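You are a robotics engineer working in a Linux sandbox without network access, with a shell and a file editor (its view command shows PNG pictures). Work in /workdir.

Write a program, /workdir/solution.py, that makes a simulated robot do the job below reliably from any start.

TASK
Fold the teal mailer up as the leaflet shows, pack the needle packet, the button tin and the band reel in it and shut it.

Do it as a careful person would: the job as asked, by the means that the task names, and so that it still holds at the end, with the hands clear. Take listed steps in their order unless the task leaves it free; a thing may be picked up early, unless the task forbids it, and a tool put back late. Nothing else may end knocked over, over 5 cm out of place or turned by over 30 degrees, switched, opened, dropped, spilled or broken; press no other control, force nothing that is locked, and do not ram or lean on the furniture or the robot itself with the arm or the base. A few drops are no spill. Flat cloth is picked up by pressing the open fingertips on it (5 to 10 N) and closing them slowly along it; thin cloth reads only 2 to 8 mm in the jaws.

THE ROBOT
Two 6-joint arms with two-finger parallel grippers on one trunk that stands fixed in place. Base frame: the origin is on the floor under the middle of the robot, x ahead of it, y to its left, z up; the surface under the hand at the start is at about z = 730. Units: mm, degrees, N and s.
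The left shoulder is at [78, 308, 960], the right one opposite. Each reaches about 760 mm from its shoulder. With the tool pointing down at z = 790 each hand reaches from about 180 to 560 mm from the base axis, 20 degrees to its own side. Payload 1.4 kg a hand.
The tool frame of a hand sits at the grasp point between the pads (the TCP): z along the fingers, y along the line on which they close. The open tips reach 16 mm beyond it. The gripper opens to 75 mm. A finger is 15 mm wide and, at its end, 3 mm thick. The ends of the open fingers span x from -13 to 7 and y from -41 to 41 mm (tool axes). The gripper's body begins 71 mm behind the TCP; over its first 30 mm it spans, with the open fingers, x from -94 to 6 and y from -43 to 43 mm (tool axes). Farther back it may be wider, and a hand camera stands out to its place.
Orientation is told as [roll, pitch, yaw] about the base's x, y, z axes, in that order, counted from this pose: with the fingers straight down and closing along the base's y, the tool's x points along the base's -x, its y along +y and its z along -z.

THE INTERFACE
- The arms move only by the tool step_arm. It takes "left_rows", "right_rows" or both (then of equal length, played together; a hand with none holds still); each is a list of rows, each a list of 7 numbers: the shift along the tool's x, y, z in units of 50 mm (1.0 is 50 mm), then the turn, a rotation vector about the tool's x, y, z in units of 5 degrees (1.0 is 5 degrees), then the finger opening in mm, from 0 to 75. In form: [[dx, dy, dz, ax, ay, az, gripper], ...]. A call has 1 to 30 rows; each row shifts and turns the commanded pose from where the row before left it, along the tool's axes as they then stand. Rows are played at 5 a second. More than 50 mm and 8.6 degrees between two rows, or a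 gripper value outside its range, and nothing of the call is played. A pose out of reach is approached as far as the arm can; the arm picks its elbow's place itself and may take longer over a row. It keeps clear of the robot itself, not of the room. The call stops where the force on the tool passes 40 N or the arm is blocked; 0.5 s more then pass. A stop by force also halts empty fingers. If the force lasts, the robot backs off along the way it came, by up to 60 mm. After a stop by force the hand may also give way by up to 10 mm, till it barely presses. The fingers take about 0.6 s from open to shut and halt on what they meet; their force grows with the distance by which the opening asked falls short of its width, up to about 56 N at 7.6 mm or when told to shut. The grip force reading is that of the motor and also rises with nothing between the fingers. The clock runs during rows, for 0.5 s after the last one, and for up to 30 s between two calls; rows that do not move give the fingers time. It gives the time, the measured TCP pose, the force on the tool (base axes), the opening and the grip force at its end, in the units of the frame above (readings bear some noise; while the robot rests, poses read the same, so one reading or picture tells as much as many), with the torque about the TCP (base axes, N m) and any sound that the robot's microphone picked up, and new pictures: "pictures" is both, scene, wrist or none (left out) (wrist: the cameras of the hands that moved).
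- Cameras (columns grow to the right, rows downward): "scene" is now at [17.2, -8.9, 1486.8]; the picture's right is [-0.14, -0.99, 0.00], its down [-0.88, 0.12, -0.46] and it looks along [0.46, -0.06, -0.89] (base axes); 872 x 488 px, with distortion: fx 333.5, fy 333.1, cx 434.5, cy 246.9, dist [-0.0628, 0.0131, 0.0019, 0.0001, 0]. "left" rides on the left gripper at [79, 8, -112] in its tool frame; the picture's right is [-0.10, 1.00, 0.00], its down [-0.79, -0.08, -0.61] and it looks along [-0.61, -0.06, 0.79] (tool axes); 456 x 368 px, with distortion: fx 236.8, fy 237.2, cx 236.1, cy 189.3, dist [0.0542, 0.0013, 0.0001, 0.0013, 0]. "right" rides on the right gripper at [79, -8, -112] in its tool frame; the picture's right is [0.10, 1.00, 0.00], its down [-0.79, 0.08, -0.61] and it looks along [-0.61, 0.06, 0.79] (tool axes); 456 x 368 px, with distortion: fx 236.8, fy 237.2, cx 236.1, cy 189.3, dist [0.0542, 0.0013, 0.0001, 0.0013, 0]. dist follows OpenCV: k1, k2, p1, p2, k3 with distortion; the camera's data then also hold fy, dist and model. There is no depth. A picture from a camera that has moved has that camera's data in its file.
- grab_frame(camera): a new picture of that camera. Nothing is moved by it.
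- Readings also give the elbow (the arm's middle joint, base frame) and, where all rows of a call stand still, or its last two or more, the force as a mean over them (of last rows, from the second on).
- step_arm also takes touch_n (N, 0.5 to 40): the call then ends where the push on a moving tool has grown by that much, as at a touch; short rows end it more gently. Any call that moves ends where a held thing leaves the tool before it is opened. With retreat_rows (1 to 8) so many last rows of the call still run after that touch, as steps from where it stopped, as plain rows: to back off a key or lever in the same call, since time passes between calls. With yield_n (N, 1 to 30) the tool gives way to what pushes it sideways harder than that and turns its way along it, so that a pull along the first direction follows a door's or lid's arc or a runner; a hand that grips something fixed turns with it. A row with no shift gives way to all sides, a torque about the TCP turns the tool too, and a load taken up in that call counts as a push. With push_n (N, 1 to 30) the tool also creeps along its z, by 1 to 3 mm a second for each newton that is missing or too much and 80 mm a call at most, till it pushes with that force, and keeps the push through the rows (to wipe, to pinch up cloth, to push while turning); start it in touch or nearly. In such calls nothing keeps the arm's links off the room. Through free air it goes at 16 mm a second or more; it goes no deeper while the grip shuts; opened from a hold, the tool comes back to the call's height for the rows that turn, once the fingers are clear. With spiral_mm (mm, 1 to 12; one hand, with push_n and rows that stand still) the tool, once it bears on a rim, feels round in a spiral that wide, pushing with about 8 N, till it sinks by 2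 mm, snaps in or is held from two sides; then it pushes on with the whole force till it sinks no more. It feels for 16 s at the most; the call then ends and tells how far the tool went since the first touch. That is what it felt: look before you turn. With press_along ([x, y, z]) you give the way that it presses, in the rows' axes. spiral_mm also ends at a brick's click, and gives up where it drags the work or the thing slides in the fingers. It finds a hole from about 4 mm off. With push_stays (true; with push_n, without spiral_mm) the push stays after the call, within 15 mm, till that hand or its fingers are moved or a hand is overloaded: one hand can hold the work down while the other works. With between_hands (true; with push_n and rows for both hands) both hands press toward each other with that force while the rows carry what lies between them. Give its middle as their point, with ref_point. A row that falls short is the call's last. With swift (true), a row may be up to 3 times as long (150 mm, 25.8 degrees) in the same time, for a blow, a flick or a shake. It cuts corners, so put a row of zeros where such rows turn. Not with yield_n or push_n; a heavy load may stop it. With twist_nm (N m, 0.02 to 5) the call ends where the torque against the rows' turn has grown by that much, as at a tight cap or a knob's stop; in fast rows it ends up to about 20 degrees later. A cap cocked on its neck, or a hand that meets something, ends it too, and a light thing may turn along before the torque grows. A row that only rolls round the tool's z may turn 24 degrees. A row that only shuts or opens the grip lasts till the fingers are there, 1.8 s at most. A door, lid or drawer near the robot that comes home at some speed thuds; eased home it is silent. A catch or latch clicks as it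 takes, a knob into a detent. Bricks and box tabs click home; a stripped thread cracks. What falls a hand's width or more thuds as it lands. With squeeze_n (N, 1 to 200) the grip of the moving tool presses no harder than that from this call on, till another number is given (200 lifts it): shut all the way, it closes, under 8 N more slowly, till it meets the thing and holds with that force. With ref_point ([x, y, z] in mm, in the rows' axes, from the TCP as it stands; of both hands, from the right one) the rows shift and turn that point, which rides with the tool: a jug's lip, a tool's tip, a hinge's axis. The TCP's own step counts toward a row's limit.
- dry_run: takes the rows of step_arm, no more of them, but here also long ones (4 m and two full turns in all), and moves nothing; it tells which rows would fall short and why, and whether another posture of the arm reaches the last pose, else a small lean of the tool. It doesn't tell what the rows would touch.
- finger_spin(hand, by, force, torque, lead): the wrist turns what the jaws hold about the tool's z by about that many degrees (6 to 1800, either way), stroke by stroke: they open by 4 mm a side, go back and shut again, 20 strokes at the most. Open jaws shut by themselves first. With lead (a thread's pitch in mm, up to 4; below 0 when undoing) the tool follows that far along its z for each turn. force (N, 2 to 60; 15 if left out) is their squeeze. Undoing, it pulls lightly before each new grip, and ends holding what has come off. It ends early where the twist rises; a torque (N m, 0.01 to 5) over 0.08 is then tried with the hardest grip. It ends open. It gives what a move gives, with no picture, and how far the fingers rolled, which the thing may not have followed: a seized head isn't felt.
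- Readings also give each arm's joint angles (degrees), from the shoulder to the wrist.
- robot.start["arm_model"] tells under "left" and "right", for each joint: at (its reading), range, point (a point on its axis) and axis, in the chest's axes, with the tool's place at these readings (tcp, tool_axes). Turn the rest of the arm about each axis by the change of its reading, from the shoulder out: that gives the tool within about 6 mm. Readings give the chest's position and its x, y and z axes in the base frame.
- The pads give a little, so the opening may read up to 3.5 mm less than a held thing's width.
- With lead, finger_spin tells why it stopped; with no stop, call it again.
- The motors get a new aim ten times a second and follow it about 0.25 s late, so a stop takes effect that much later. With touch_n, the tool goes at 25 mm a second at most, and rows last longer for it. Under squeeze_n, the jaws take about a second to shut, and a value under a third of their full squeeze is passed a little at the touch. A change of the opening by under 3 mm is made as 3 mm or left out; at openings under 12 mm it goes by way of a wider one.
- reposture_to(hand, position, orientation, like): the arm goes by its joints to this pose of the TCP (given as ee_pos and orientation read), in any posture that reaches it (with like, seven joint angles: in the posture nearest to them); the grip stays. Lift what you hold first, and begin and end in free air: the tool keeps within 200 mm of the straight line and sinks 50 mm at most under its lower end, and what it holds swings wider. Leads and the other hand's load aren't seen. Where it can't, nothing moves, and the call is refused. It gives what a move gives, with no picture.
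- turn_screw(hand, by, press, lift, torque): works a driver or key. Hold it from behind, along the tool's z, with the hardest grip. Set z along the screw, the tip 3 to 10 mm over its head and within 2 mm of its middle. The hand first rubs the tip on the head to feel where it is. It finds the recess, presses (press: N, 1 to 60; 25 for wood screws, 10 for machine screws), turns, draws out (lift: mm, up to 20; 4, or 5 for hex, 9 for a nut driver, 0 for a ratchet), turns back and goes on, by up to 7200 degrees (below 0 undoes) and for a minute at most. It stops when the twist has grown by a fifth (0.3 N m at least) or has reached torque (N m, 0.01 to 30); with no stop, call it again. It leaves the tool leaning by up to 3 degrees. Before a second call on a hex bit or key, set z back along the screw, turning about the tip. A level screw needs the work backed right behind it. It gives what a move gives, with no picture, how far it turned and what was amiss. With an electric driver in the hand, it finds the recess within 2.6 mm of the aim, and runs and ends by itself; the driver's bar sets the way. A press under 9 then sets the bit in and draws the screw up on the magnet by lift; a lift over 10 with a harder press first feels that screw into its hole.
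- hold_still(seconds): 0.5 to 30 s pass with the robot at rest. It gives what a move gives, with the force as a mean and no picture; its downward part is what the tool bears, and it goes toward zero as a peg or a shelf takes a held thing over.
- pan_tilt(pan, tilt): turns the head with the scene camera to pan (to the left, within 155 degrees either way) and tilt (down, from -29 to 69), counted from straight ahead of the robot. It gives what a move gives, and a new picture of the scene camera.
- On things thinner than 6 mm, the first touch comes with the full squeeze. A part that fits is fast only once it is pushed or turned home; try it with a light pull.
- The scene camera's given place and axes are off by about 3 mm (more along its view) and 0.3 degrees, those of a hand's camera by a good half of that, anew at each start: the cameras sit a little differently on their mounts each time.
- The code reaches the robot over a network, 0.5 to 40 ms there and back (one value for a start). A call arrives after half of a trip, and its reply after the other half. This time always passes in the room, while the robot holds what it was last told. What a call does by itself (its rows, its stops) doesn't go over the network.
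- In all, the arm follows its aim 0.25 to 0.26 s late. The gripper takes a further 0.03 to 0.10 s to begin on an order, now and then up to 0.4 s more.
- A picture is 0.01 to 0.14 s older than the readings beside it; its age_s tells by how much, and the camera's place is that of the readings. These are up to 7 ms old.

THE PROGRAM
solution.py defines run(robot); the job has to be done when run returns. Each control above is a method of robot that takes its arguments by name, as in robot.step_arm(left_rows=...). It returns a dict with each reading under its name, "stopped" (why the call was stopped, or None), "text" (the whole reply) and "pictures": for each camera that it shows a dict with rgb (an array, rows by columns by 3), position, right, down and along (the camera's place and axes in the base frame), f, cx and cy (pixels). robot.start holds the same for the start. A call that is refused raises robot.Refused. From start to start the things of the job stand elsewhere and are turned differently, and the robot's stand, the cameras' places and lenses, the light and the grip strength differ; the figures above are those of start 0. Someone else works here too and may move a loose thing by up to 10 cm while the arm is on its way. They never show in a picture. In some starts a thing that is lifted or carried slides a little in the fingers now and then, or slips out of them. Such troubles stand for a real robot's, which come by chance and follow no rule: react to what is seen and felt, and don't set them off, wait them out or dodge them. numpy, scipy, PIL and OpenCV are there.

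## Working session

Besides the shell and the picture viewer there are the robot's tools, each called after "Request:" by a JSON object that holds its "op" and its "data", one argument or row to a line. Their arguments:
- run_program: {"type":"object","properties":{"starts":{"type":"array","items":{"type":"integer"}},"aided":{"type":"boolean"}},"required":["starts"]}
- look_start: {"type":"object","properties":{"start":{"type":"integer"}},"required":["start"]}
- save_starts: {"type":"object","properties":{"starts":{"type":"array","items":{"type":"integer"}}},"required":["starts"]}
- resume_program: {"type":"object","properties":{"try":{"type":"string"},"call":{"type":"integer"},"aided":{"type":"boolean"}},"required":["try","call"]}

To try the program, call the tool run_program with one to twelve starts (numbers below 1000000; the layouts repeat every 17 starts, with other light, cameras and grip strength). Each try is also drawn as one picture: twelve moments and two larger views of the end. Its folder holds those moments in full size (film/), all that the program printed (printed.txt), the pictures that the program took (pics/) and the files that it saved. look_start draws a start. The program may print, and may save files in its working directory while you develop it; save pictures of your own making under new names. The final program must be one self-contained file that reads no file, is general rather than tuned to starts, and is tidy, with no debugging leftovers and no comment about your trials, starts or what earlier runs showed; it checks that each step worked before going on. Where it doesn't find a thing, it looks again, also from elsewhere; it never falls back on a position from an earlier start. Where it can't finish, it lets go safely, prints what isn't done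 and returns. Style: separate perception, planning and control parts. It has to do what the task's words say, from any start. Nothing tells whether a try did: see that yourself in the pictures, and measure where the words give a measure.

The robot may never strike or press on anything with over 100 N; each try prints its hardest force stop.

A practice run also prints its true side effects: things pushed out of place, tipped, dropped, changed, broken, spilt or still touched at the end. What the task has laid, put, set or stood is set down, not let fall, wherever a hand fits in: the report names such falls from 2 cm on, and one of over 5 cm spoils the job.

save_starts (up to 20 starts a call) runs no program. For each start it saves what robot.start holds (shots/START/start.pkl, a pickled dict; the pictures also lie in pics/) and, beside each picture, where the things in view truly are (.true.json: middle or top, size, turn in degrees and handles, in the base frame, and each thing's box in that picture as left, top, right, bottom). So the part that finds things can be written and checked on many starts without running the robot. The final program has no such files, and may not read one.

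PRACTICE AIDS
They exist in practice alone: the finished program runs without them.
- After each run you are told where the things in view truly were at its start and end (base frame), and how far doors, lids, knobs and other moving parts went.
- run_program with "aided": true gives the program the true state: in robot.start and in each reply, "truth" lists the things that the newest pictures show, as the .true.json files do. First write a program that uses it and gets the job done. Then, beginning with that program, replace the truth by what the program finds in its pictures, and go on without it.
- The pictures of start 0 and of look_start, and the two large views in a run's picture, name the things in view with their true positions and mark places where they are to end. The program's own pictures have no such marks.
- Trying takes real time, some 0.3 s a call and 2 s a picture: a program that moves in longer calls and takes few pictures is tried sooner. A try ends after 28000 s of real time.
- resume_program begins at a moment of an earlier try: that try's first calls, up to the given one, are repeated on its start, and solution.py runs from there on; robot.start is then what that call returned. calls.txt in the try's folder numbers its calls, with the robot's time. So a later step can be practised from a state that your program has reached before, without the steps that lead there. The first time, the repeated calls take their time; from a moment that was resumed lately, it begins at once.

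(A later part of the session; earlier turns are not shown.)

```bash
cd /workdir && sed -n 1,330p src/e_skills.py
```

```text
# ------------------------------------------------------------------------------- skills

def look(rig, *creases, cameras=(HEAD,)):
    """Find the mailer anew; gives how far it lay from where it was believed.

    The creases that are given by name are fitted too, and those given by a scan are sought through it.
    """
    views = [rig.view(camera) for camera in cameras]
    before = rig.mailer
    seen = locate_mailer(views, before, [crease for crease in creases if isinstance(crease, str)],
                         [crease for crease in creases if not isinstance(crease, str)])
    count, share = agreement(views, seen)
    if count < 25 or share < 0.35:
        raise Failed("the mailer is not seen well enough")
    rig.mailer = seen
    return apart(before, seen)


def expect(rig, changes):
    rig.mailer = rig.mailer.but(changes)


def require(condition, trouble):
    if not condition:
        raise Failed(trouble)


def lower_finger(axes):
    return -int(np.sign(axes[2, 1]))


def go_home(rig, *sides):
    rig.move({side: [home(side)] for side in sides or SIDES}, frame=ROOM, step=35.0, by_joints=True)


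def approach(rig, side, way, *creases, finger=0):
    """Fly to a waypoint by the mailer (`way` gives it), and follow if the mailer has been moved meanwhile."""
    for _ in range(3):
        rig.fly(side, way(), finger=finger)
        moved = look(rig, *creases)
        require(moved < 45, "the mailer has been moved")
        if moved < 8:
            return


def press_down(rig, side, spot, axes, opening, force):
    """Hold the flat card down with the fingertips."""
    approach(rig, side, lambda: To(spot + Z * 50, axes, opening, NO_FORCE))
    rig.go(side, To(spot + Z * 10, axes), To(spot + Z * 2), To(force=-Z * force), step=12.0)


def lift_off(rig, side, height=50):
    rig.go(side, To(force=NO_FORCE), To(rig.tip(side, goal=True)[0] + Z * height))


def shut_on_card(rig, side):
    rig.go(side, To(opening=0))
    require(0.3 < rig.arms[side].gap < 7, f"the {NAME[side]} hand did not get hold of the card")


def let_go_of_card(rig, side, opening, way_out):
    """Ease the push, open, and back off by `way_out`."""
    tip, _ = rig.tip(side, goal=True)
    rig.go(side, To(force=NO_FORCE))
    rig.go(side, To(opening=opening), PAUSE, PAUSE, To(tip + way_out))


def drag(rig, goal, plan):
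    """Slide the flat blank over the table under one fingertip of each hand."""
    start, press = rig.mailer, 6.0
    poses = [between(start, goal, 1.04 * share) for share in np.linspace(0, 1, 2 + int(apart(start, goal) / 12))]
    tracks = {side: [ROOM.local(pose.world(point)) for pose in poses] for side, (point, _) in plan.items()}
    rig.move({side: [To(tracks[side][0] + Z * 50, plan[side][1], 0)] for side in plan},
             frame=ROOM, step=35.0, by_joints=True)
    if look(rig) > 15:
        return
    rig.move({side: [To(track[0] + Z * 8), To(track[0] + Z), To(force=-Z * press)] for side, track in tracks.items()},
             frame=ROOM, step=12.0)
    pulls = {side: (track[-1] - track[0]) / max(10.0, norm(track[-1] - track[0])) * 0.45 * (press + 2)
             for side, track in tracks.items()}
    rig.move({side: [To(force=pulls[side] - Z * press), *[To(spot + Z) for spot in track[1:]], To(force=-Z * press)]
              for side, track in tracks.items()}, frame=ROOM, step=30.0)
    rig.move({side: [To(force=NO_FORCE), To(track[-1] + Z * 50)] for side, track in tracks.items()}, frame=ROOM)
    rig.mailer = goal


def lid_track(side, angle):
    """The lower finger under the side edge of the lid, with the back wall at this angle."""
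    tip = on({"back": angle}, "back", side * np.interp(angle, [0, 16, 60], [66, 60, 55]),
             np.interp(angle, [90, 140], [230, 224]), np.interp(angle, [0, 16, 60, 90], [3, 6, 5, 2]))
    axes = aim(side, np.interp(angle, [45, 90], [90, 120]), np.interp(angle, [0, 15, 45, 100, 143], [45, 55, 58, 55, 40]),
               np.interp(angle, [0, 45, 100, 143], [90, 55, 40, 55]))
    return To(tip, axes, np.interp(angle, [0, 45, 90], [75, 65, 60]), NO_FORCE)


def swing_lid(rig, side, *stations):
    rig.go(side, *[lid_track(side, angle) for angle in stations], finger=lower_finger(lid_track(side, 0).axes), step=25.0)


def work_under_edge(rig, side, edge):
    """Press a fingertip against the card's cut edge, raise it by friction and rock the tip in under it."""
    inward = at(side, -1, 0, 0)

    def axes(tilt, pitch, yaw):
        R = aim(side, 90, tilt, 90)
        return rot(np.cross(R[:, 0], inward) * yaw) @ rot(np.cross(R[:, 0], -Z) * pitch) @ R

    finger = lower_finger(axes(12, 0, 0))
    rig.fly(side, To(edge - inward * 12 + Z * 40, axes(12, 0, -8), 75), finger=finger)
    look(rig, cameras=(HEAD, side))
    for step, *path in (
            (8, To(edge - inward * 10 + Z * 8), To(edge - inward * 10, force=-Z)),
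            (4, To(edge - inward, force=inward - Z), To(force=3.5 * inward - Z)),
            (2, To(force=3.5 * inward), To(edge - inward + Z * 7)),
            (20, To(axes=axes(12, 22, -8)), To(axes=axes(12, 22, 12)), To(axes=axes(35, 22, 12))),
            (4, To(edge + inward * 8 + Z * 7, axes(45, 10, 5), force=2 * inward))):
        rig.go(side, *path, finger=finger, step=step)


def start_back_wall(rig, side):
    """Get under the flat lid and bend the back crease so far that the lid stays off the table."""
    rig.fly(side, To(at(side, 110, 230, 100), aim(side, 70, 15, 70), 75))
    press_down(rig, -side, at(-side, 10, 5, 3), aim(-side, 80, 35), 70, 22)
    work_under_edge(rig, side, at(side, 76.5, 234, 0))
    swing_lid(rig, side, 4, 8, 12, 16)
    look(rig, angles("back", 0, 25))
    require(rig.mailer["back"] > 6, "the finger did not get under the lid")
    swing_lid(rig, side, 25, 35, 45, 55, 55, 45, 35, 25, 14)
    lift_off(rig, -side, 30)
    rig.go(-side, To(at(-side, 172, 0, 50), aim(-side, 70, 38)))
    rig.go(side, To(lid_track(side, 14).tip + at(side, 60, 0, 0)), finger=lower_finger(lid_track(side, 0).axes))
    look(rig, angles("back", 0, 50))


def press_wall_over(rig, side, wall, x, finger, until):
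    """Press a wall that leans far inward down by force till it is at this angle, and give its crease time."""
    outward = 1 if wall == "back" else -1
    push = unit([0, -0.35 * outward, -1])

    def way(angle, force):
        return To(on({wall: angle}, wall, x, outward * 104, 3), force=push * force)

    rig.go(side, way(141, 5), finger=finger, trim=0)
    for force in (10, 13, 16, 19, 22, 25, 26):
        rig.go(side, way(until + 0.5, force), finger=finger, trim=0)
        _, y, z = rig.tip(side, finger)[0]
        if np.degrees(np.arctan2(z - HALF_CARD, outward * y - 54)) > until:
            break
    rig.go(side, way(until - 1.5, 5), finger=finger, trim=0)
    rig.wait(8)


def finish_back_wall(rig, side, until):
    """Swing the lid over the base, then press the back wall itself so far that it springs back to upright."""
    finger = lower_finger(lid_track(side, 0).axes)
    if rig.mailer["back"] < 70:
        entry = lid_track(side, max(12, rig.mailer["back"] - 13))
        rig.fly(side, entry._replace(tip=entry.tip + at(side, 60, 0, 0)), finger=finger)
    press_down(rig, -side, at(-side, 178, 0, 3), aim(-side, 80, 45), 72, 20)
    if rig.mailer["back"] < 70:
        swing_lid(rig, side, *np.arange(max(12, rig.mailer["back"] - 13), 131, 10), 140)
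        rig.wait(5)
        swing_lid(rig, side, 130, 120, 110, 100, 90, 76)
        rig.go(side, To(lid_track(side, 76).tip + at(side, 100, 0, 0)), finger=finger)
        look(rig, "lid", angles("back", 0, 100))
        require(rig.mailer["back"] > 66, "the back wall did not come up")

    def behind(angle, out=4, x=-20):
        return on({"back": angle}, "back", side * x, 106, out)

    def sweep(force, *stations, **options):
        rig.go(side, *[To(behind(a), force=(behind(a, 0) - behind(a, 1)) * force) for a in stations], step=25.0, **options)

    rig.fly(side, To(behind(70, 25, 160) + Z * 50, aim(side, 135, 67, 70), 0))
    rig.go(side, To(behind(70, 25, 100)), To(behind(70, 15)), step=25.0)
    sweep(1.5, 75, 85, 95)
    sweep(2.5, 105, 115, trim=0.6)
    sweep(3, 125, 135, trim=0.6)
    press_wall_over(rig, side, "back", side * -20, 0, until)
    sweep(0, 135, 120, 105, 90, 75)
    rig.go(side, To(behind(70, 25, 100)), To(behind(70, 25, 160) + Z * 50), step=25.0)
    lift_off(rig, -side)
    look(rig, "lid", wall_angles("back"))


def take_by_tuck(rig, side):
    """Pinch the side edge of the upright tuck flap; gives the waypoint of that hold."""
    def hold(back):
        return To(on({"back": back}, "back", side * 56, 238), rot(X * (back - 90)) @ aim(side, 90, 75))

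    def lean():
        return rig.mailer["back"] + 0.66 * rig.mailer["lid"]

    approach(rig, side, lambda: To(hold(lean()).tip + at(side, 70, 0, 20), hold(lean()).axes, 70, NO_FORCE), "back", "lid")
    rig.go(side, hold(lean()), step=25.0)
    shut_on_card(rig, side)
    rig.go(side, hold(79))
    expect(rig, {"back": 79})
    return hold(79)


def slide_held(rig, side, goal, lift):
    """Slide the mailer, which this hand holds, to the goal."""
    start, (tip, axes) = rig.mailer, rig.tip(side, goal=True)
    poses = [between(start, goal, share) for share in np.linspace(0, 1, 2 + int(apart(start, goal) / 14))]
    rig.go(side, *[To(start.local(pose.world(tip)) + Z * lift, start.axes.T @ pose.axes @ axes) for pose in poses], step=25.0)
    rig.mailer = poses[-1]


def front_axes(side, tilt):
    return aim(side, 0, tilt, -90) @ rot(Y * -20)


def raise_front_wall(rig, side, goal, until):
    """This hand puts the mailer in place and holds it; the other gets under the front wall and folds it over."""
    folder, finger = -side, lower_finger(front_axes(-side, 45))

    def sweep(x, force, *stations, **options):
        rig.go(folder, *[To(on({"front": a}, "front", folder * x, -np.interp(a, [20, 50], [99, 104]),
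                               np.interp(a, [0, 20, 60], [3, 8, 3])),
                            front_axes(folder, np.interp(a, [0, 20, 90, 140], [45, 46, 45, 35])),
                            np.interp(a, [0, 60, 140], [75, 70, 40]), rot(X * -a) @ Z * force) for a in stations],
               finger=finger, step=25.0, **options)

    rig.fly(folder, To(at(folder, 190, -40, 110), aim(folder, 60, 30), 75))
    flat, back = rig.mailer["front"] < 25, rig.mailer["back"]
    if flat or apart(rig.mailer, goal) > 25:
        take_by_tuck(rig, side)
        slide_held(rig, side, goal, 1)
        look(rig, "back")
        tip, axes = rig.tip(side, goal=True)
        if flat:
            rig.fly(folder, To(at(folder, 120, -120, 90), aim(folder, 30, 25, -40)),
                    To(at(folder, 52, -140, 40), front_axes(folder, 45)), finger=finger)
            rig.go(side, To(tip + Z * 50, rot(X * -7) @ axes))
            rig.go(folder, To(at(folder, 52, -138, 10)), To(at(folder, 50, -104, 10)), finger=finger, step=10.0)
            rig.move({side: [To(tip + Z * 25), To(tip, axes)],
                      folder: [To(at(folder, 50, -100, 9)), To(at(folder, 50, -98, 8))]}, {folder: finger}, step=10.0)
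        rig.go(side, To(opening=70), PAUSE, To(tip + at(side, 40, 0, 0), rot(X * -3) @ aim(side, 90, 66)))
        expect(rig, {"back": back})
    rig.go(side, To(at(side, 150, 35, 170), aim(side, 85, 55)), To(at(side, 150, 0, 120), aim(side, 85, 48), 54))
    if flat:
        rig.go(side, To(at(side, 35, 0, 53), aim(side, 84, 45)), step=35.0)
        rig.go(side, To(at(side, 35, 0, 13)), To(at(side, 35, 0, 5)), To(force=-Z * 22), step=12.0)
        look(rig, "back", angles("front", 0, 20))
        sweep(50, 4, 20)
        for angle in (35, 50, 65, 80, 92):
            sweep(50, 4, angle - 7, angle, trim=0.6)
        sweep(50, 1, 80, 65, 50)
        sweep(50, 0, 35)
        lift_off(rig, side, 30)
        look(rig, "back", angles("front", 0, 70))
        require(rig.mailer["front"] > 20, "the finger did not get under the front wall")
    else:
        rig.fly(folder, To(at(folder, 120, -120, 90), aim(folder, 30, 25, -40)),
                To(at(folder, 52, -150, 50), front_axes(folder, 45)), finger=finger)
    rig.go(side, To(at(side, 175, 0, 53), aim(side, 72, 37), 72), step=35.0)
    press_down(rig, side, at(side, 175, 0, 3), aim(side, 72, 37), 72, 22)
    sweep(-35, 0, rig.mailer["front"] - 14)
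    sweep(-35, 1.5, *[a for a in (35, 50, 65, 80) if a > rig.mailer["front"]], 86)
    for angle in (92, 107, 122, 137):
        sweep(-35, 3.5, angle - 6, angle, trim=0.6)
    press_wall_over(rig, folder, "front", folder * -30, finger, until)
    sweep(-35, 1, 130, 110, 90)
    sweep(-35, 0, 70)
    rig.go(folder, To(at(folder, -20, -110, 90)), To(at(folder, 120, -100, 120), aim(folder, 45, 30, 30)),
           To(at(folder, 200, -60, 130)), step=30.0)
    lift_off(rig, side, 70)
    look(rig, "back", wall_angles("front"))


def stand_by(rig, *sides):
    """Hands beside the mailer, out of the head camera's way and with their own cameras on it."""
    rig.move({side: [To(at(side, 250, -25, 135), aim(side, 75, 42), 75, NO_FORCE)] for side in sides or SIDES},
             step=35.0, by_joints=True)


def inspect(rig, *creases):
    stand_by(rig)
    look(rig, *creases, cameras=(HEAD, LEFT, RIGHT))


def hold_front_wall(rig, side):
    """Pinch the front wall, slide the mailer to its working place and press it down there."""
    spot, axes = at(side, 35, -55, 26), aim(side, 90, 32)
    approach(rig, side, lambda: To(spot + at(side, 35, -3, 70), axes, 40))
    rig.go(side, To(spot - Y * 2), step=15.0)
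    shut_on_card(rig, side)
    if apart(rig.mailer, rig.work_pose) > 12:
        slide_held(rig, side, rig.work_pose, 2)
    rig.go(side, To(spot, axes, force=-Z * 8))
    expect(rig, {"front": 90})
    look(rig, "back")
    return at(side, 35, -3, 70)


def hold_lid(rig, side, back, x=48, y=192, tilt=60):
    """Pinch the upright lid through its wing, set the back wall to this angle and press the mailer down."""
    def way(angle):
        return To(on({"back": angle}, "back", side * x, y), rot(X * (angle - 90)) @ aim(side, 90, tilt))

    def before():
        tip, axes = way(rig.mailer["back"] + 0.5 * rig.mailer["lid"])[:2]
        return To(tip - axes[:, 2] * (163 - x), axes, 75)

    approach(rig, side, before, "back")
    rig.go(side, way(rig.mailer["back"] + 0.5 * rig.mailer["lid"]))
    shut_on_card(rig, side)
    rig.go(side, way(back), To(force=-Z * 8), step=10.0)
    expect(rig, {"back": back + 1, "lid": 0})
    look(rig, "back")
    return -way(back).axes[:, 2] * (163 - x)


EAR_AIMS = {"front": [(45, 45, 120), (45, 40, 120), (75, 30, 150), (105, 35, 180)],
            "back": [(105, 45, 120), (85, 45, 120), (75, 48, 120), (72, 52, 120)]}


def fold_ear(rig, side, wall, until):
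    """Push an ear so far into the box that it springs back to stand along the side."""
    name, end = part(side, wall + " ear"), 1 if wall == "back" else -1

    def way(angle, force=0.0):
        folds = {**rig.mailer.folds, name: angle}
        tip, inside = (on(folds, name, side * 127, end * np.interp(angle, [60, 143], [86, 77]), out) for out in (5, 4))
        axes = aim(side, *[np.interp(angle, [-10, 45, 90, 143], column) for column in zip(*EAR_AIMS[wall])])
        return To(tip, axes, 0, (inside - tip) * force)
```

```bash
cd /workdir && sed -n 330,600p src/e_skills.py; cat src/f_things.py
```

```text
    start = rig.mailer[name] - 15
    entry = way(start)
    rig.fly(side, To(at(side, 190, entry.tip[1], 80), way(45).axes, 0))
    rig.go(side, To(entry.tip + at(side, 35, 0, 0)), entry)
    for index, angle in enumerate(np.linspace(start, until, 1 + int((until - start) / 21))[1:]):
        rig.go(side, way(angle - 10, 1.5), way(angle, 1.5), trim=0.6 if index else None)
    rig.wait(8)
    level = way(until).tip[2]
    rig.go(side, *[way(angle)._replace(tip=np.r_[way(angle).tip[:2], level]) for angle in (125, 105, 85, 70)],
           To(way(70).tip + at(side, 40, 0, 0)), To(way(70).tip + at(side, 80, -10, 35)))
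    expect(rig, {name: 85})


def flap_axes(side, roll):
    return aim(side, 0, np.interp(roll, [0, 30, 90, 150], [10, 12, 28, 35]), 0,
               np.interp(roll, [0, 45, 90, 130, 180, 210], [50, 52, 42, 25, 8, 0]))


def flap_way(side, roll):
    """The inner finger on a side flap that is rolled up this far; the other finger stays outside the wall."""
    folds = flap_folds(side, *np.clip(roll - np.array([0, 90, 180]), 0, 90))
    x, out = np.interp(roll, [35, 83, 190, 240], [205, 178, 178, 200]), np.interp(roll, [20, 60, 90], [10, 4, 3])
    tip, inside = (on(folds, part(side, "inner"), side * x, -5, out - deeper) for deeper in (0, 1))
    return To(tip, flap_axes(side, roll), np.clip(100 - side * tip[0], 0, 75) * (roll > 100),
              (inside - tip) * np.interp(roll, [30, 85, 110, 180, 190, 240], [0.5, 1.5, 5, 6, 7, 3]))


def get_under_flap(rig, side):
    """The holding hand tips the mailer so that this hand's fingers can go under the flat side flap."""
    tip, axes = rig.tip(-side, goal=True)
    pivot = at(-side, 93, 0, 0)

    def tipped(share):
        turn = rot(Y * -side * 12 * share)
        return To(pivot + turn @ (tip - pivot) + Z * 12 * share, turn @ axes, force=NO_FORCE)

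    rig.fly(side, To(at(side, 235, -5, 80), flap_axes(side, 0), 0))
    rig.go(side, To(at(side, 255, -5, 45)))
    rig.go(-side, *map(tipped, (0, 0.25, 0.5, 0.75, 1)))
    rig.go(side, To(at(side, 245, -5, 20)), To(at(side, 203, -5, 16)))
    rig.move({-side: [tipped(0.66), tipped(0.33), tipped(0), To(force=-Z * 10)],
              side: [To(at(side, 202, -5, 26)), To(at(side, 200, -5, 36)), To(flap_way(side, 25).tip)]})


def catch_flap(rig, side):
    """Straddle a side flap that was rolled and has sprung back, and stand its outer wall up."""
    name = part(side, "outer")

    def way(angle, force):
        tip, inside = (on({name: angle}, name, side * 133, -5, out) for out in (3, 2))
        return To(tip, aim(side, 0, np.interp(angle, [45, 90], [12, 28]), 0, np.interp(angle, [45, 90], [55, 35])),
                  75, (inside - tip) * force)

    entry = way(max(25, rig.mailer[name] - 15), 0)
    rig.fly(side, entry._replace(tip=entry.tip + at(side, 60, 0, 20)), finger=-side)
    rig.go(side, To(entry.tip + at(side, 30, 0, 0)), entry, way(60, 2), way(75, 3), way(90, 4),
           To(axes=flap_axes(side, 230), opening=50), finger=-side)


def roll_flap(rig, side):
    """Raise a side flap, roll it over the ears and latch it."""
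    outer, top = rig.mailer[part(side, "outer")], rig.mailer[part(side, "top")]
    stretches = [(83, 90), (105, 120, 135), (150, 165, 180), (190, 200), (210, 220), (230, 240)]
    if outer > 80:
        rig.fly(side, To(at(side, 110, -45, 110), flap_axes(side, 270), 36))
        rig.go(side, To(at(side, 89.5, -35, 95)), To(at(side, 89.5, -12, 40)))
        stretches = []
    elif top > 30:
        catch_flap(rig, side)
        stretches = stretches[-1:]
    else:
        if outer < 25:
            get_under_flap(rig, side)
        else:
            entry = flap_way(side, outer - 12)
            rig.fly(side, To(entry.tip + at(side, 70, 0, 0), entry.axes, 0))
            rig.go(side, entry)
        rig.go(side, *[flap_way(side, roll) for roll in (45, 55, 65, 75)], finger=side)
    for stretch in stretches:
        rig.go(side, *[flap_way(side, roll) for roll in stretch], finger=side, trim=0.5)
    latch_flap(rig, side)


def latch_flap(rig, side):
    """Squeeze the double wall and push it down till both its tabs click into the base."""
    def way(opening, height, force=0):
        return To(at(side, 94.5 - opening / 2, -5, height), flap_axes(side, 270), opening, -Z * force)

    clicks = rig.clicks
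    rig.go(side, way(36, 16, 3), way(36, 15), step=8.0)
    closing = [way(opening, 15 + 0.8 * (36 - opening)) for opening in range(33, 11, -3)]
    for _ in range(4):
        rig.go(side, *closing, way(9, 38), PAUSE, PAUSE, PAUSE)
        rig.go(side, way(9, 22, 8), PAUSE, step=4.0)
        rig.go(side, way(9, rig.tip(side)[0][2]))
        if rig.clicks >= clicks + 2:
            expect(rig, flap_folds(side, *LATCHED))
            break
        closing = [way(15, 20), way(15, 30)]
    rig.go(side, To(opening=36), PAUSE, To(at(side, 89.5, -35, 95)))


def tuck_grip(rig, side, angle):
    folds = {**rig.mailer.folds, "tuck": angle}
    return To(on(folds, "tuck", side * 50, 248), rot(X * (angle + rig.mailer["lid"])) @ aim(side, 90, 68))


def hold_tuck(rig, side, force):
    """Pinch the side edge of the tuck flap and press down."""
    def before():
        tip, axes = tuck_grip(rig, side, rig.mailer["tuck"])[:2]
        return To(tip - axes[:, 2] * 70, axes, 50)

    approach(rig, side, before, "lid", "tuck")
    rig.go(side, tuck_grip(rig, side, rig.mailer["tuck"]))
    shut_on_card(rig, side)
    rig.go(side, To(force=-Z * force))
    return -rig.tip(side, goal=True)[1][:, 2] * 75


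def fold_tuck(rig, side, until):
    """Turn the tuck flap over in a pinch as far as the wrist goes, then press it on with the upper finger."""
    def way(angle, force):
        tip, inside = (on({**rig.mailer.folds, "tuck": angle}, "tuck", side * 52, 262, out) for out in (3, 2))
        return To(tip, opening=40, force=(inside - tip) * force)

    hold_tuck(rig, side, 0)
    rig.go(side, *[tuck_grip(rig, side, angle) for angle in np.linspace(rig.mailer["tuck"], 66, 5)[1:]])
    upper = -lower_finger(tuck_grip(rig, side, 66).axes)
    rig.go(side, way(68, 3), PAUSE, PAUSE, finger=upper)
    for angle in (82, 96, until):
        rig.go(side, way(angle - 7, 4), way(angle, 4), finger=upper, trim=0.6)
    rig.wait(8)
    tip, axes = way(45, 0).tip, rig.tip(side, goal=True)[1]
    rig.go(side, way(85, 0), way(65, 0), way(45, 0), To(tip - axes[:, 2] * 80), finger=upper)
    expect(rig, {"tuck": 62})


WING_AIMS = [(95, 57, 120), (78, 57, 120), (62, 58, 120), (60, 60, 120), (60, 63, 120)]


def fold_wing(rig, side, until):
    """Push a wing of the lid so far in that it springs back to square, with the force that it proves to take."""
    name = part(side, "wing")

    def way(angle, force=0.0):
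        tip, inside = (on({**rig.mailer.folds, name: angle}, name, side * 121, 166, out) for out in (5, 4))
        axes = aim(side, *[np.interp(angle, [-10, 45, 90, 125, 155], column) for column in zip(*WING_AIMS)])
        return To(tip, rot(X * rig.mailer["lid"]) @ axes, 0, (inside - tip) * force)

    angle, force = rig.mailer[name] - 5, 2.0
    entry = way(angle - 15)
    rig.fly(side, entry._replace(tip=entry.tip + at(side, 55, 0, 10)))
    rig.go(side, entry)
    arc = {a: way(a).tip for a in np.arange(-40, 180, 0.5)}
    for _ in range(16):
        ahead = min(angle + 22, until)
        rig.go(side, way((angle + ahead) / 2, force), way(ahead, force))
        tip = rig.tip(side)[0]
        angle = min(arc, key=lambda a: norm(arc[a] - tip))
        force = np.clip(rig.push(side) @ way(angle, 1).force, 0, 8)
        if angle > until - 2:
            break
    rig.wait(8)
    rig.go(side, *map(way, (130, 110, 90, 70)), To(way(70).tip + at(side, 60, 0, 10)))
    expect(rig, {name: 90})


def astride(rig, side, lid, tuck, reaches, tilt, lift=0.0):
    """The fingers astride the lid's front corner, their ends this far along the tuck flap and along the lid."""
    folds = {**rig.mailer.folds, "lid": lid, "tuck": tuck}
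    near, far = on(folds, "tuck", 0, TUCK_CREASE + reaches[0], 1.5), on(folds, "lid", 0, TUCK_CREASE - reaches[1], 1.5)
    _, y, z = far - near
    turn = rot(X * np.degrees(np.arctan2(z, y)))
    tip = (near + far) / 2 + turn @ Z * (7 * np.sin(np.radians(tilt)) + lift)
    return To(tip, turn @ aim(side, 90, tilt), norm(far - near), NO_FORCE)


def crease_lid(rig, side, until):
    """Press the lid down by its corner, with the tuck flap outside, till its crease gives."""
    def way(lid, lift=0.0):
        push = [0, -np.interp(lid, [0, 25, 80], [0.5, 1.4, 2]), -np.interp(lid, [0, 30, 50, 80], [5, 3.5, 1.5, 0.3])]
        return astride(rig, side, lid, rig.mailer["tuck"], (18, 12), np.interp(lid, [0, 40], [72, 55]), lift)._replace(
            force=rot(X * lid) @ push * (not lift))

    start = rig.mailer["lid"]
    approach(rig, side, lambda: way(start, 45))
    rig.go(side, way(start, 10), way(start, 1), way(start), step=15.0)
    for lid in np.linspace(start, until, 2 + int((until - start) / 18))[1:]:
        rig.go(side, way(lid - 6), way(lid), trim=0.4)
    rig.wait(8)
    rig.go(side, way(until - 15, 1), way(until - 30, 5), way(until - 35, 45))
    expect(rig, {"lid": 0.6 * until})


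def rear_finger(side):
    return int(np.sign(aim(side, 90, 30)[1, 1]))


def on_lid(rig, side, lid, turn, opening, force):
    """The rear finger on the lid."""
    return To(on({**rig.mailer.folds, "lid": lid}, "lid", 0, TUCK_CREASE - 34, 5), rot(X * turn) @ aim(side, 90, 30),
              opening, -Z * force)


def tuck_in(rig, side):
    """Push the tuck flap in with one finger and lead the lid down with the other, which then stays on it.

    The other hand backs the box meanwhile.
    """
    rear, lid, tuck = rear_finger(side), rig.mailer["lid"], rig.mailer["tuck"]

    def way(lid, fold, slack, lift=0.0):
        reach = np.interp(lid, [54, 67], [41, 36])
        tip, axes, opening, _ = astride(rig, side, lid, fold, (reach, 34), 30, lift)
        push = (rot(X * (lid + fold)) @ -Y * np.interp(fold, [tuck, 118], [0, 145 / reach])
                + rot(X * lid) @ -Y * np.interp(lid, [45, 67], [0.8, 2]) * (slack < 1))
        return To(tip - axes[:, 1] * rear * (opening / 2 + 1), axes, min(75, opening + slack), push)

    rig.fly(-side, To(at(-side, 150, 30, 90), aim(-side, 90, 50, 70), 0), To(at(-side, 125, 72, 55), aim(-side, 101, 48, 100)))
    approach(rig, side, lambda: way(lid, tuck, 10, 60), finger=-rear)
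    rig.move({side: [way(lid, tuck, 10, 10)], -side: [To(at(-side, 5, 72, 48)), To(at(-side, 5, 61, 52))]}, {side: -rear})
    low = max(lid, 45)
    for station in ((lid, tuck, 10), (low + 1, 85, 8), (low + 2, 103, 4), (max(low, 48), 120, 1), (53, 122, 0), (61, 120, 0),
                    (67, 114, 0)):
        rig.move({side: [way(*station), PAUSE], -side: [To(force=-Y * way(*station).force[1])]}, {side: -rear}, trim=0.6)
    rig.move({side: [on_lid(rig, side, 69, 12, rig.arms[side].opening, 2.5), on_lid(rig, side, 72, 0, 55, 3)],
              -side: [To(force=NO_FORCE)]}, {side: rear})
    rig.go(-side, To(at(-side, 5, 75, 50)), To(at(-side, 135, 80, 55)))
    rig.fly(-side, To(at(-side, 180, 40, 100), aim(-side, 90, 50, 70)))
    stand_by(rig, -side)
    expect(rig, {"lid": 72, "tuck": 90})
    look(rig, lid_angles(58, 80), cameras=(HEAD, -side))


def shut_lid(rig, side):
    """Lead the tuck flap in behind the front wall, and if it is seen there, press the lid home."""
    rear = rear_finger(side)
    if rig.mailer["tuck"] < 84:
        tuck_in(rig, side)
    else:
        above = on_lid(rig, side, rig.mailer["lid"], -8, 60, 0)
        approach(rig, side, lambda: above._replace(tip=above.tip + Z * 70), finger=rear)
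    if rig.mailer["tuck"] >= 84:
        rig.go(side, on_lid(rig, side, 81, -8, 60, 4), on_lid(rig, side, 90, -12, 60, 10), PAUSE, finger=rear)
        rig.wait(8)
        expect(rig, {"lid": 90, "tuck": 90})
    lift_off(rig, side, 110)


def seek(rig, kind, near, reach, cameras):
    """The thing of this kind that lies nearest to a place, within reach of it, or None."""
    for camera in cameras:
        view, grid = rig.view(camera), grid_around(near, reach + 60, 2.0 if camera == HEAD else 1.25)
        found = find_discs(view, grid) if kind == "disc" else [find_packet(view, grid)]
        found = [thing for thing in found if thing and norm(thing.place[:2] - near[:2]) < reach]
        if found:
            return min(found, key=lambda thing: norm(thing.place - near))
    return None


def pick_up(rig, thing, side, heading, tilt):
    """Take a thing off the table and lift it a little; gives the thing as it lay."""
    spot, axes = ROOM.local(thing.place), aim(side, heading, tilt)
    rig.fly(side, To(spot + Z * 110, axes, 75), frame=ROOM)
    rig.go(side, To(spot + Z * 55), PAUSE, frame=ROOM)
    seen = seek(rig, thing.kind, thing.place, 25, (side, HEAD))
    require(seen, f"the {thing.kind} is no longer where it was")
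    if thing.kind == "packet":
        turn = wrap(seen.yaw - thing.yaw, 180)
        require(abs(turn) < 15, "the packet has been turned")
        axes = rot(Z * turn) @ axes
    spot = ROOM.local(seen.place)
    rig.go(side, To(spot + Z * 30, axes), To(spot + Z * grip_height(axes)), PAUSE, frame=ROOM, step=12.0)
    rig.go(side, To(opening=0), frame=ROOM, squeeze_n=25)
    rig.go(side, To(spot + Z * 22), frame=ROOM, step=10.0)
    check_grip(rig, side, thing)
    return seen


def check_grip(rig, side, thing):
    require(abs(rig.arms[side].gap - thing.width + 1.5) < 5.5, f"the {thing.kind} is not in the hand")


def carry(rig, side, thing, place, headings, tilt, others):
    """Carry the thing, upright and low over the table, to a place; the hand turns between two headings."""
    start, spot = ROOM.local(thing.place), ROOM.local(place)
    height = 36 if any(distance_to_way(other.place, thing.place, place) < 110 for other in others) else 22
    rig.go(side, To(start + Z * height), frame=ROOM)
    rig.fly(side, *[To(start + (spot - start) * u + Z * height, aim(side, np.interp(u, [0, 1], headings), tilt))
                    for u in np.linspace(0, 1, 7)[1:]], frame=ROOM)
    check_grip(rig, side, thing)


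def set_down(rig, side):
    """Lower what the hand holds onto the table under it, and let go."""
    tip, axes = rig.tip(side, goal=True, frame=ROOM)
    spot = tip * [1, 1, 0]
    rig.go(side, To(spot + Z * 20), To(spot + Z * 12), To(spot + Z * (grip_height(axes) - 1)), PAUSE, frame=ROOM, step=12.0)
    rig.go(side, To(opening=75), PAUSE, PAUSE, To(spot + Z * 40), To(spot + Z * 110), frame=ROOM, squeeze_n=200)


def put_back(rig, side):
    """Set what the hand holds down on the table, beside the box if it is over that."""
    tip, _ = rig.tip(side, goal=True)
    if rig.mailer["front"] > 45 and abs(tip[0]) < 170 and abs(tip[1]) < 110:
        rig.go(side, To(np.r_[tip[:2], 90]), To(at(side, 190, -25, 90)))
    set_down(rig, side)


def park(rig, thing, others, floor):
    """Take a thing to a place out of the way; gives it as it lies then, or None."""
    grasp = plan_grasp(rig, thing, others)
    parking = grasp and plan_parking(rig, grasp[0], thing, grasp[2], others, floor)
    if not parking:
        return None
    (side, heading, tilt), (place, new_heading) = grasp, parking
    carry(rig, side, pick_up(rig, thing, side, heading, tilt), place, (heading, new_heading), tilt, others)
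    set_down(rig, side)
    return Thing(thing.kind, place, side * new_heading)


FLOOR = 2 * HALF_CARD


def pack(rig, thing, others, plan):
    """Set a thing into its place in the row on the box's floor.

    With a disc the hand leans forward, away from the upright lid, and sets its front edge down first.
    """
    side, heading, tilt, slot = plan
    final, lean, y = (0, 0, 2) if thing.kind == "packet" else (90, 14, 13)
    axes, gate = aim(side, final, tilt), at(side, 190, -25, 0)
    seen = pick_up(rig, thing, side, heading, tilt)
    carry(rig, side, seen, rig.mailer.world(gate), (heading, final + side * wrap(rig.mailer.yaw + 90)), tilt, others)
    require(look(rig) < 45, "the mailer has been moved")
    level = Z * (FLOOR + grip_height(axes) + DISC_RADIUS * np.sin(np.radians(lean)) - 1)
    entry, end = at(slot, 51, y, 0) + level, at(slot, 45, y, 0) + level
    above = entry + Z * 78 - Y * 12
    rig.go(side, To(gate + Z * above[2], rot(X * lean) @ axes), To(above), PAUSE)
    check_grip(rig, side, thing)
    rig.go(side, To(above + (entry - above) * 0.4), PAUSE, trim=0.8)
    check_grip(rig, side, thing)
    rig.go(side, To(entry + Z * 4), To(end + Z * 3), PAUSE, step=10.0, trim=0)
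    rig.go(side, To(end), PAUSE, step=4.0)
    rig.go(side, To(opening=thing.width + 7), PAUSE, PAUSE, To(end + Z * 18), To(above), To(gate + Z * 125),
           squeeze_n=200, step=15.0)
```

```bash
cd /workdir && cat dev/harness.py dev/rp.py dev/show.py dev/sheet.py
```

```text
"""dev only: runs the job with logging, truth comparison and stage snapshots"""
import sys,pickle,traceback,builtins,time,copy,importlib.util,os; sys.path.insert(0,'/workdir')
import numpy as np
np.set_printoptions(precision=1,suppress=True,linewidth=200)
import final as F
_f=[None]
def Pr(*a):
    if _f[0] is None: _f[0]=open('out.txt','w')
    builtins.print(*a,file=_f[0],flush=True)
TN={'front wall':'front','back wall':'back','lid':'lid','tuck flap':'tuck'}
for h in('left','right'):
    for a,b in {'front ear':'front ear','back ear':'back ear','outer wall':'outer','wall top':'top','inner wall':'inner','lid wing':'wing'}.items(): TN[f'{h} {a}']=f'{h} {b}'
short=lambda n:''.join(w[0] for w in n.split()) if ' ' in n else n[0].upper()
def truth(r):
    v={}
    for t in r.get('truth',[]):
        n=t['name']
        if n=='teal mailer': v.update(x=t['centre'][0],y=t['centre'][1],yaw=t['yaw'],tilt=t['tilt'])
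        elif n.startswith('teal mailer ') and n[12:] in TN: v[TN[n[12:]]]=ANG(t)
        elif n in('needle packet','button tin','band reel'): v[n]=(np.array(t['centre']),t['yaw'],t['tilt'])
    return v
def ANG(t): return t.get('now',0)
WATCH=set(); SHOW=['back','front','lid','tuck','left wing','right wing']
class Tap:
    def __init__(s,robot,n=0): s.rb=robot; s.start=robot.start; s.Refused=robot.Refused; s.log=[]; s.n=n; s.rig=None; s.true={}; s.t=0
    def __getattr__(s,name):
        def call(**k):
            watch=name=='step_arm' and any(f.name in WATCH for f in traceback.extract_stack())
            if watch: k['pictures']='scene'
            r=getattr(s.rb,name)(**k); s.n+=1; s.t=r.get('time',s.t); s.true.update(truth(r))
            fr=[f for f in traceback.extract_stack()[:-1] if f.filename.endswith('final.py') and f.name not in('play','move','go','fly','view','<listcomp>','attempt','run','take','wait')]
            s.log.append(dict(n=s.n,call=name,r={a:b for a,b in r.items() if a!='text'},where=' '.join(f'{f.name}:{f.lineno}' for f in fr[-3:]),mailer=s.rig and s.rig.mailer.values))
            if watch:
                t=s.true; s.log[-1]['true']=dict(t)
                Pr(f"#{s.n} t={s.t:.0f} true ({t['x']:.0f},{t['y']:.0f},{t['yaw']:.0f}) tilt {t['tilt']:.0f}",' '.join(f"{short(n)}={t.get(n,np.nan):.0f}" for n in SHOW))
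            if r.get('stopped'): Pr(f'#{s.n} STOP',r['stopped'],s.log[-1]['where'])
            for a in r:
                if a=='heard' or ' hand' in a: Pr(f'#{s.n} NOTE',a,r[a])
            return r
        return call
def instrument(tap,verbose):
    look=F.look
    def look2(rig,*c,**k):
        try: return look(rig,*c,**k)
        finally:
            m=rig.mailer; t=tap.true; c=[k for x in c for k in([x] if isinstance(x,str) else x[0])]; who=traceback.extract_stack()[-2].name
            d=f"d({m['x']-t['x']:.0f},{m['y']-t['y']:.0f},{F.wrap(m.yaw-t['yaw']):.0f})" if 'x' in t else ''
            if who=='take_stock': d+=' things '+' '.join(f"{n.split()[1]}{m.local(t[n][0]).round()}" for n in('needle packet','button tin','band reel') if n in t)
            Pr(f"#{tap.n} {who} ({m['x']:.0f},{m['y']:.0f},{m.yaw:.0f}) {d}",' '.join(f"{short(n)}={m[n]:.0f}/{t.get(n,np.nan):.0f}" for n in F.PANELS if n in c or abs(m[n]-t.get(n,m[n]))>(11 if n[-3:] in('top','ner') else 7)))
    F.look=look2
    mv=F.Rig.move
    def move(s,paths,fingers=None,*a,**k):
        r=mv(s,paths,fingers,*a,**k); info={}
        for h in paths:
            f=(fingers or {}).get(h,0); p=s.tip(h,f)[0]; info[h]=(p,p-s.tip(h,f,True)[0],s.push(h,f),s.arms[h].gap)
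        tap.log[-1]['info']=info
        return r
    F.Rig.move=move
    def pr(*a): Pr(f'#{tap.n} >>>',*a); builtins.print(*a)
    F.print=pr
def runner(first=0,last=99,prev=None,extra=None,verbose=0,tries=None):
    """prev: run folder whose snapshot before stage `first` is resumed"""
    def run(robot):
        tap=Tap(robot); instrument(tap,verbose); snaps={}
        if prev:
            snaps=pickle.load(open(f'/workdir/runs/{prev}/snaps.pkl','rb')); tap.n,blob=snaps[first]; job=pickle.loads(blob); job.rig.robot=tap; snaps={k:v for k,v in snaps.items() if k<=first}; fresh=F.Job(F.Rig(tap)); job.__dict__={**fresh.__dict__,**job.__dict__}; job.rig.__dict__={**fresh.rig.__dict__,'work_pose':F.Mailer(x=412.,yaw=-90.),**job.rig.__dict__}
        else: job=F.Job(F.Rig(tap))
        tap.rig=job.rig
        def snap(i):
            job.rig.robot=None; keep=job.sightings
            if i>1: job.sightings=[]
            snaps[i]=(tap.n,pickle.dumps(job)); job.rig.robot=tap; job.sightings=keep
        try:
            for i,(name,stage) in enumerate(job.stages()):
                if first<=i<=last:
                    snap(i); Pr(f'== {i} {name} from #{tap.n} t={tap.t:.0f}'); F.attempt(job.rig,stage,*([tries] if tries else [])); snap(i+1)
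            if extra: extra(job,tap)
            if last>=14:
                tap.hold_still(seconds=30); tap.grab_frame(camera='scene'); Pr('after 30 s', ' '.join(f"{short(n)}={tap.true.get(n,np.nan):.0f}" for n in SHOW))
            Pr(f'== end #{tap.n} t={tap.t:.0f}')
        except Exception: Pr(traceback.format_exc()[-500:])
        finally:
            pickle.dump(dict(start=tap.start,log=tap.log),open('log.pkl','wb')); pickle.dump(snaps,open('snaps.pkl','wb'))
    return run
"""offline views from a run's log"""
import sys,pickle,glob; sys.path.insert(0,'/workdir/dev'); sys.path.insert(0,'/workdir')
from show import *
import harness
np.set_printoptions(precision=1,suppress=True,linewidth=200)
CAM={v:k for k,v in NAME.items()}
class Run:
    def __init__(s,name,cal=None):
        s.dir=f'/workdir/runs/{name}'; L=pickle.load(open(s.dir+'/log.pkl','rb')); s.log=L['log']; s.start=L['start']
        sn=pickle.load(open((f'/workdir/runs/{cal}' if cal else s.dir)+'/snaps.pkl','rb')); s.job=pickle.loads(sn[max(sn)][1]); s.rig=s.job.rig
        s.by={e['n']:e for e in s.log}
    def truth(s,n):
        t={}
        for e in s.log:
            if e['n']<=n: t.update(harness.truth(e['r']))
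        return t
    def mailer(s,n): return Mailer(**{k:v for k,v in s.truth(n).items() if k in PANELS or k in('x','y','yaw')})
    def view(s,n,cam=None):
        e=s.by[n]; pics=e['r']['pictures']; cam=cam or next(iter(pics))
        st=[x['r'] for x in s.log if x['n']<=n and 'left_ee_pos' in x['r']][-1:] or [s.start]
        for a in s.rig.arms.values(): a.read(st[0]); a.restart()
        class R:
            def grab_frame(_,camera): return e['r']
        s.rig.robot=R(); return s.rig.view(CAM[cam])
    def moves(s,a,b):
        for e in s.log:
            if a<=e['n']<=b:
                print(e['n'],e['where'].split()[-1] if e['where'] else '',' | '.join(f"{NAME[h][0]} {p} e{d} F{f} o{g:.0f}" for h,(p,d,f,g) in e.get('info',{}).items()),*(e['r'].get('pictures') or []))
CROP=(290,120,580,370)
if __name__=='__main__':
    r=Run(sys.argv[1]); r.moves(int(sys.argv[2]),int(sys.argv[3]))
import sys; sys.path.insert(0,'/workdir')
from final import *
from PIL import Image
def overlay(v,m,zoom=2,crop=None,label=''):
    ed=Edges(v,m,2.5); im=(255*(v.rgb/255)**.7).astype(np.uint8); im[v.clear==0]=im[v.clear==0]//2+[60,0,0]
    im=cv2.resize(im,None,fx=zoom,fy=zoom,interpolation=cv2.INTER_CUBIC)
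    px=v.pixels(place_pieces(panels_in_camera(v,m),ed.flat))
    for p,e,f,s in zip(px,ed.expected,ed.found,ed.shift):
        if e: cv2.circle(im,tuple(int(round(c)) for c in (p+.5)*zoom-.5),1+(zoom>2),(255,0,0) if not f else (0,255,0) if abs(s)<1.2 else (255,255,0),-1)
    if crop: im=im[crop[1]*zoom:crop[3]*zoom,crop[0]*zoom:crop[2]*zoom].copy()
    cv2.putText(im,str(label),(4,20),0,.6,(255,255,0),2)
    return im
def sheet(ims,w=2,name='/tmp/a.png'):
    H=max(i.shape[0] for i in ims); W=max(i.shape[1] for i in ims); ims=[np.pad(i,((0,H-i.shape[0]),(0,W-i.shape[1]),(0,0))) for i in ims]
    w=min(w,len(ims))
    while len(ims)%w: ims.append(ims[0]*0)
    Image.fromarray(np.vstack([np.hstack(ims[i:i+w]) for i in range(0,len(ims),w)])).save(name)
import sys,pickle,glob,numpy as np,cv2
from PIL import Image
run=sorted(glob.glob(f'/workdir/runs/{sys.argv[1]}*'))[-1]; L=pickle.load(open(run+'/log.pkl','rb'))
sel=[int(a) for a in sys.argv[3:]]; cams=sys.argv[2]; ims=[]
for e in L['log']:
    if sel and e['n'] not in sel: continue
    for c,p in e['r'].get('pictures',{}).items():
        if c[0] not in cams: continue
        im=p['rgb']
        if c=='scene': im=cv2.resize(im[110:390,265:612],(456,368),interpolation=cv2.INTER_CUBIC)
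        else: im=im[::-1,::-1]
        im=(255*(im/255)**.7).astype(np.uint8).copy(); cv2.putText(im,f"{e['n']}{c[0]}",(4,20),0,.7,(255,255,0),2); ims.append(im)
ims=ims[-12:]
w=min(4,len(ims))
while len(ims)%w: ims.append(ims[0]*0)
Image.fromarray(np.vstack([np.hstack(ims[i:i+w]) for i in range(0,len(ims),w)])).save('/tmp/a.png')
```

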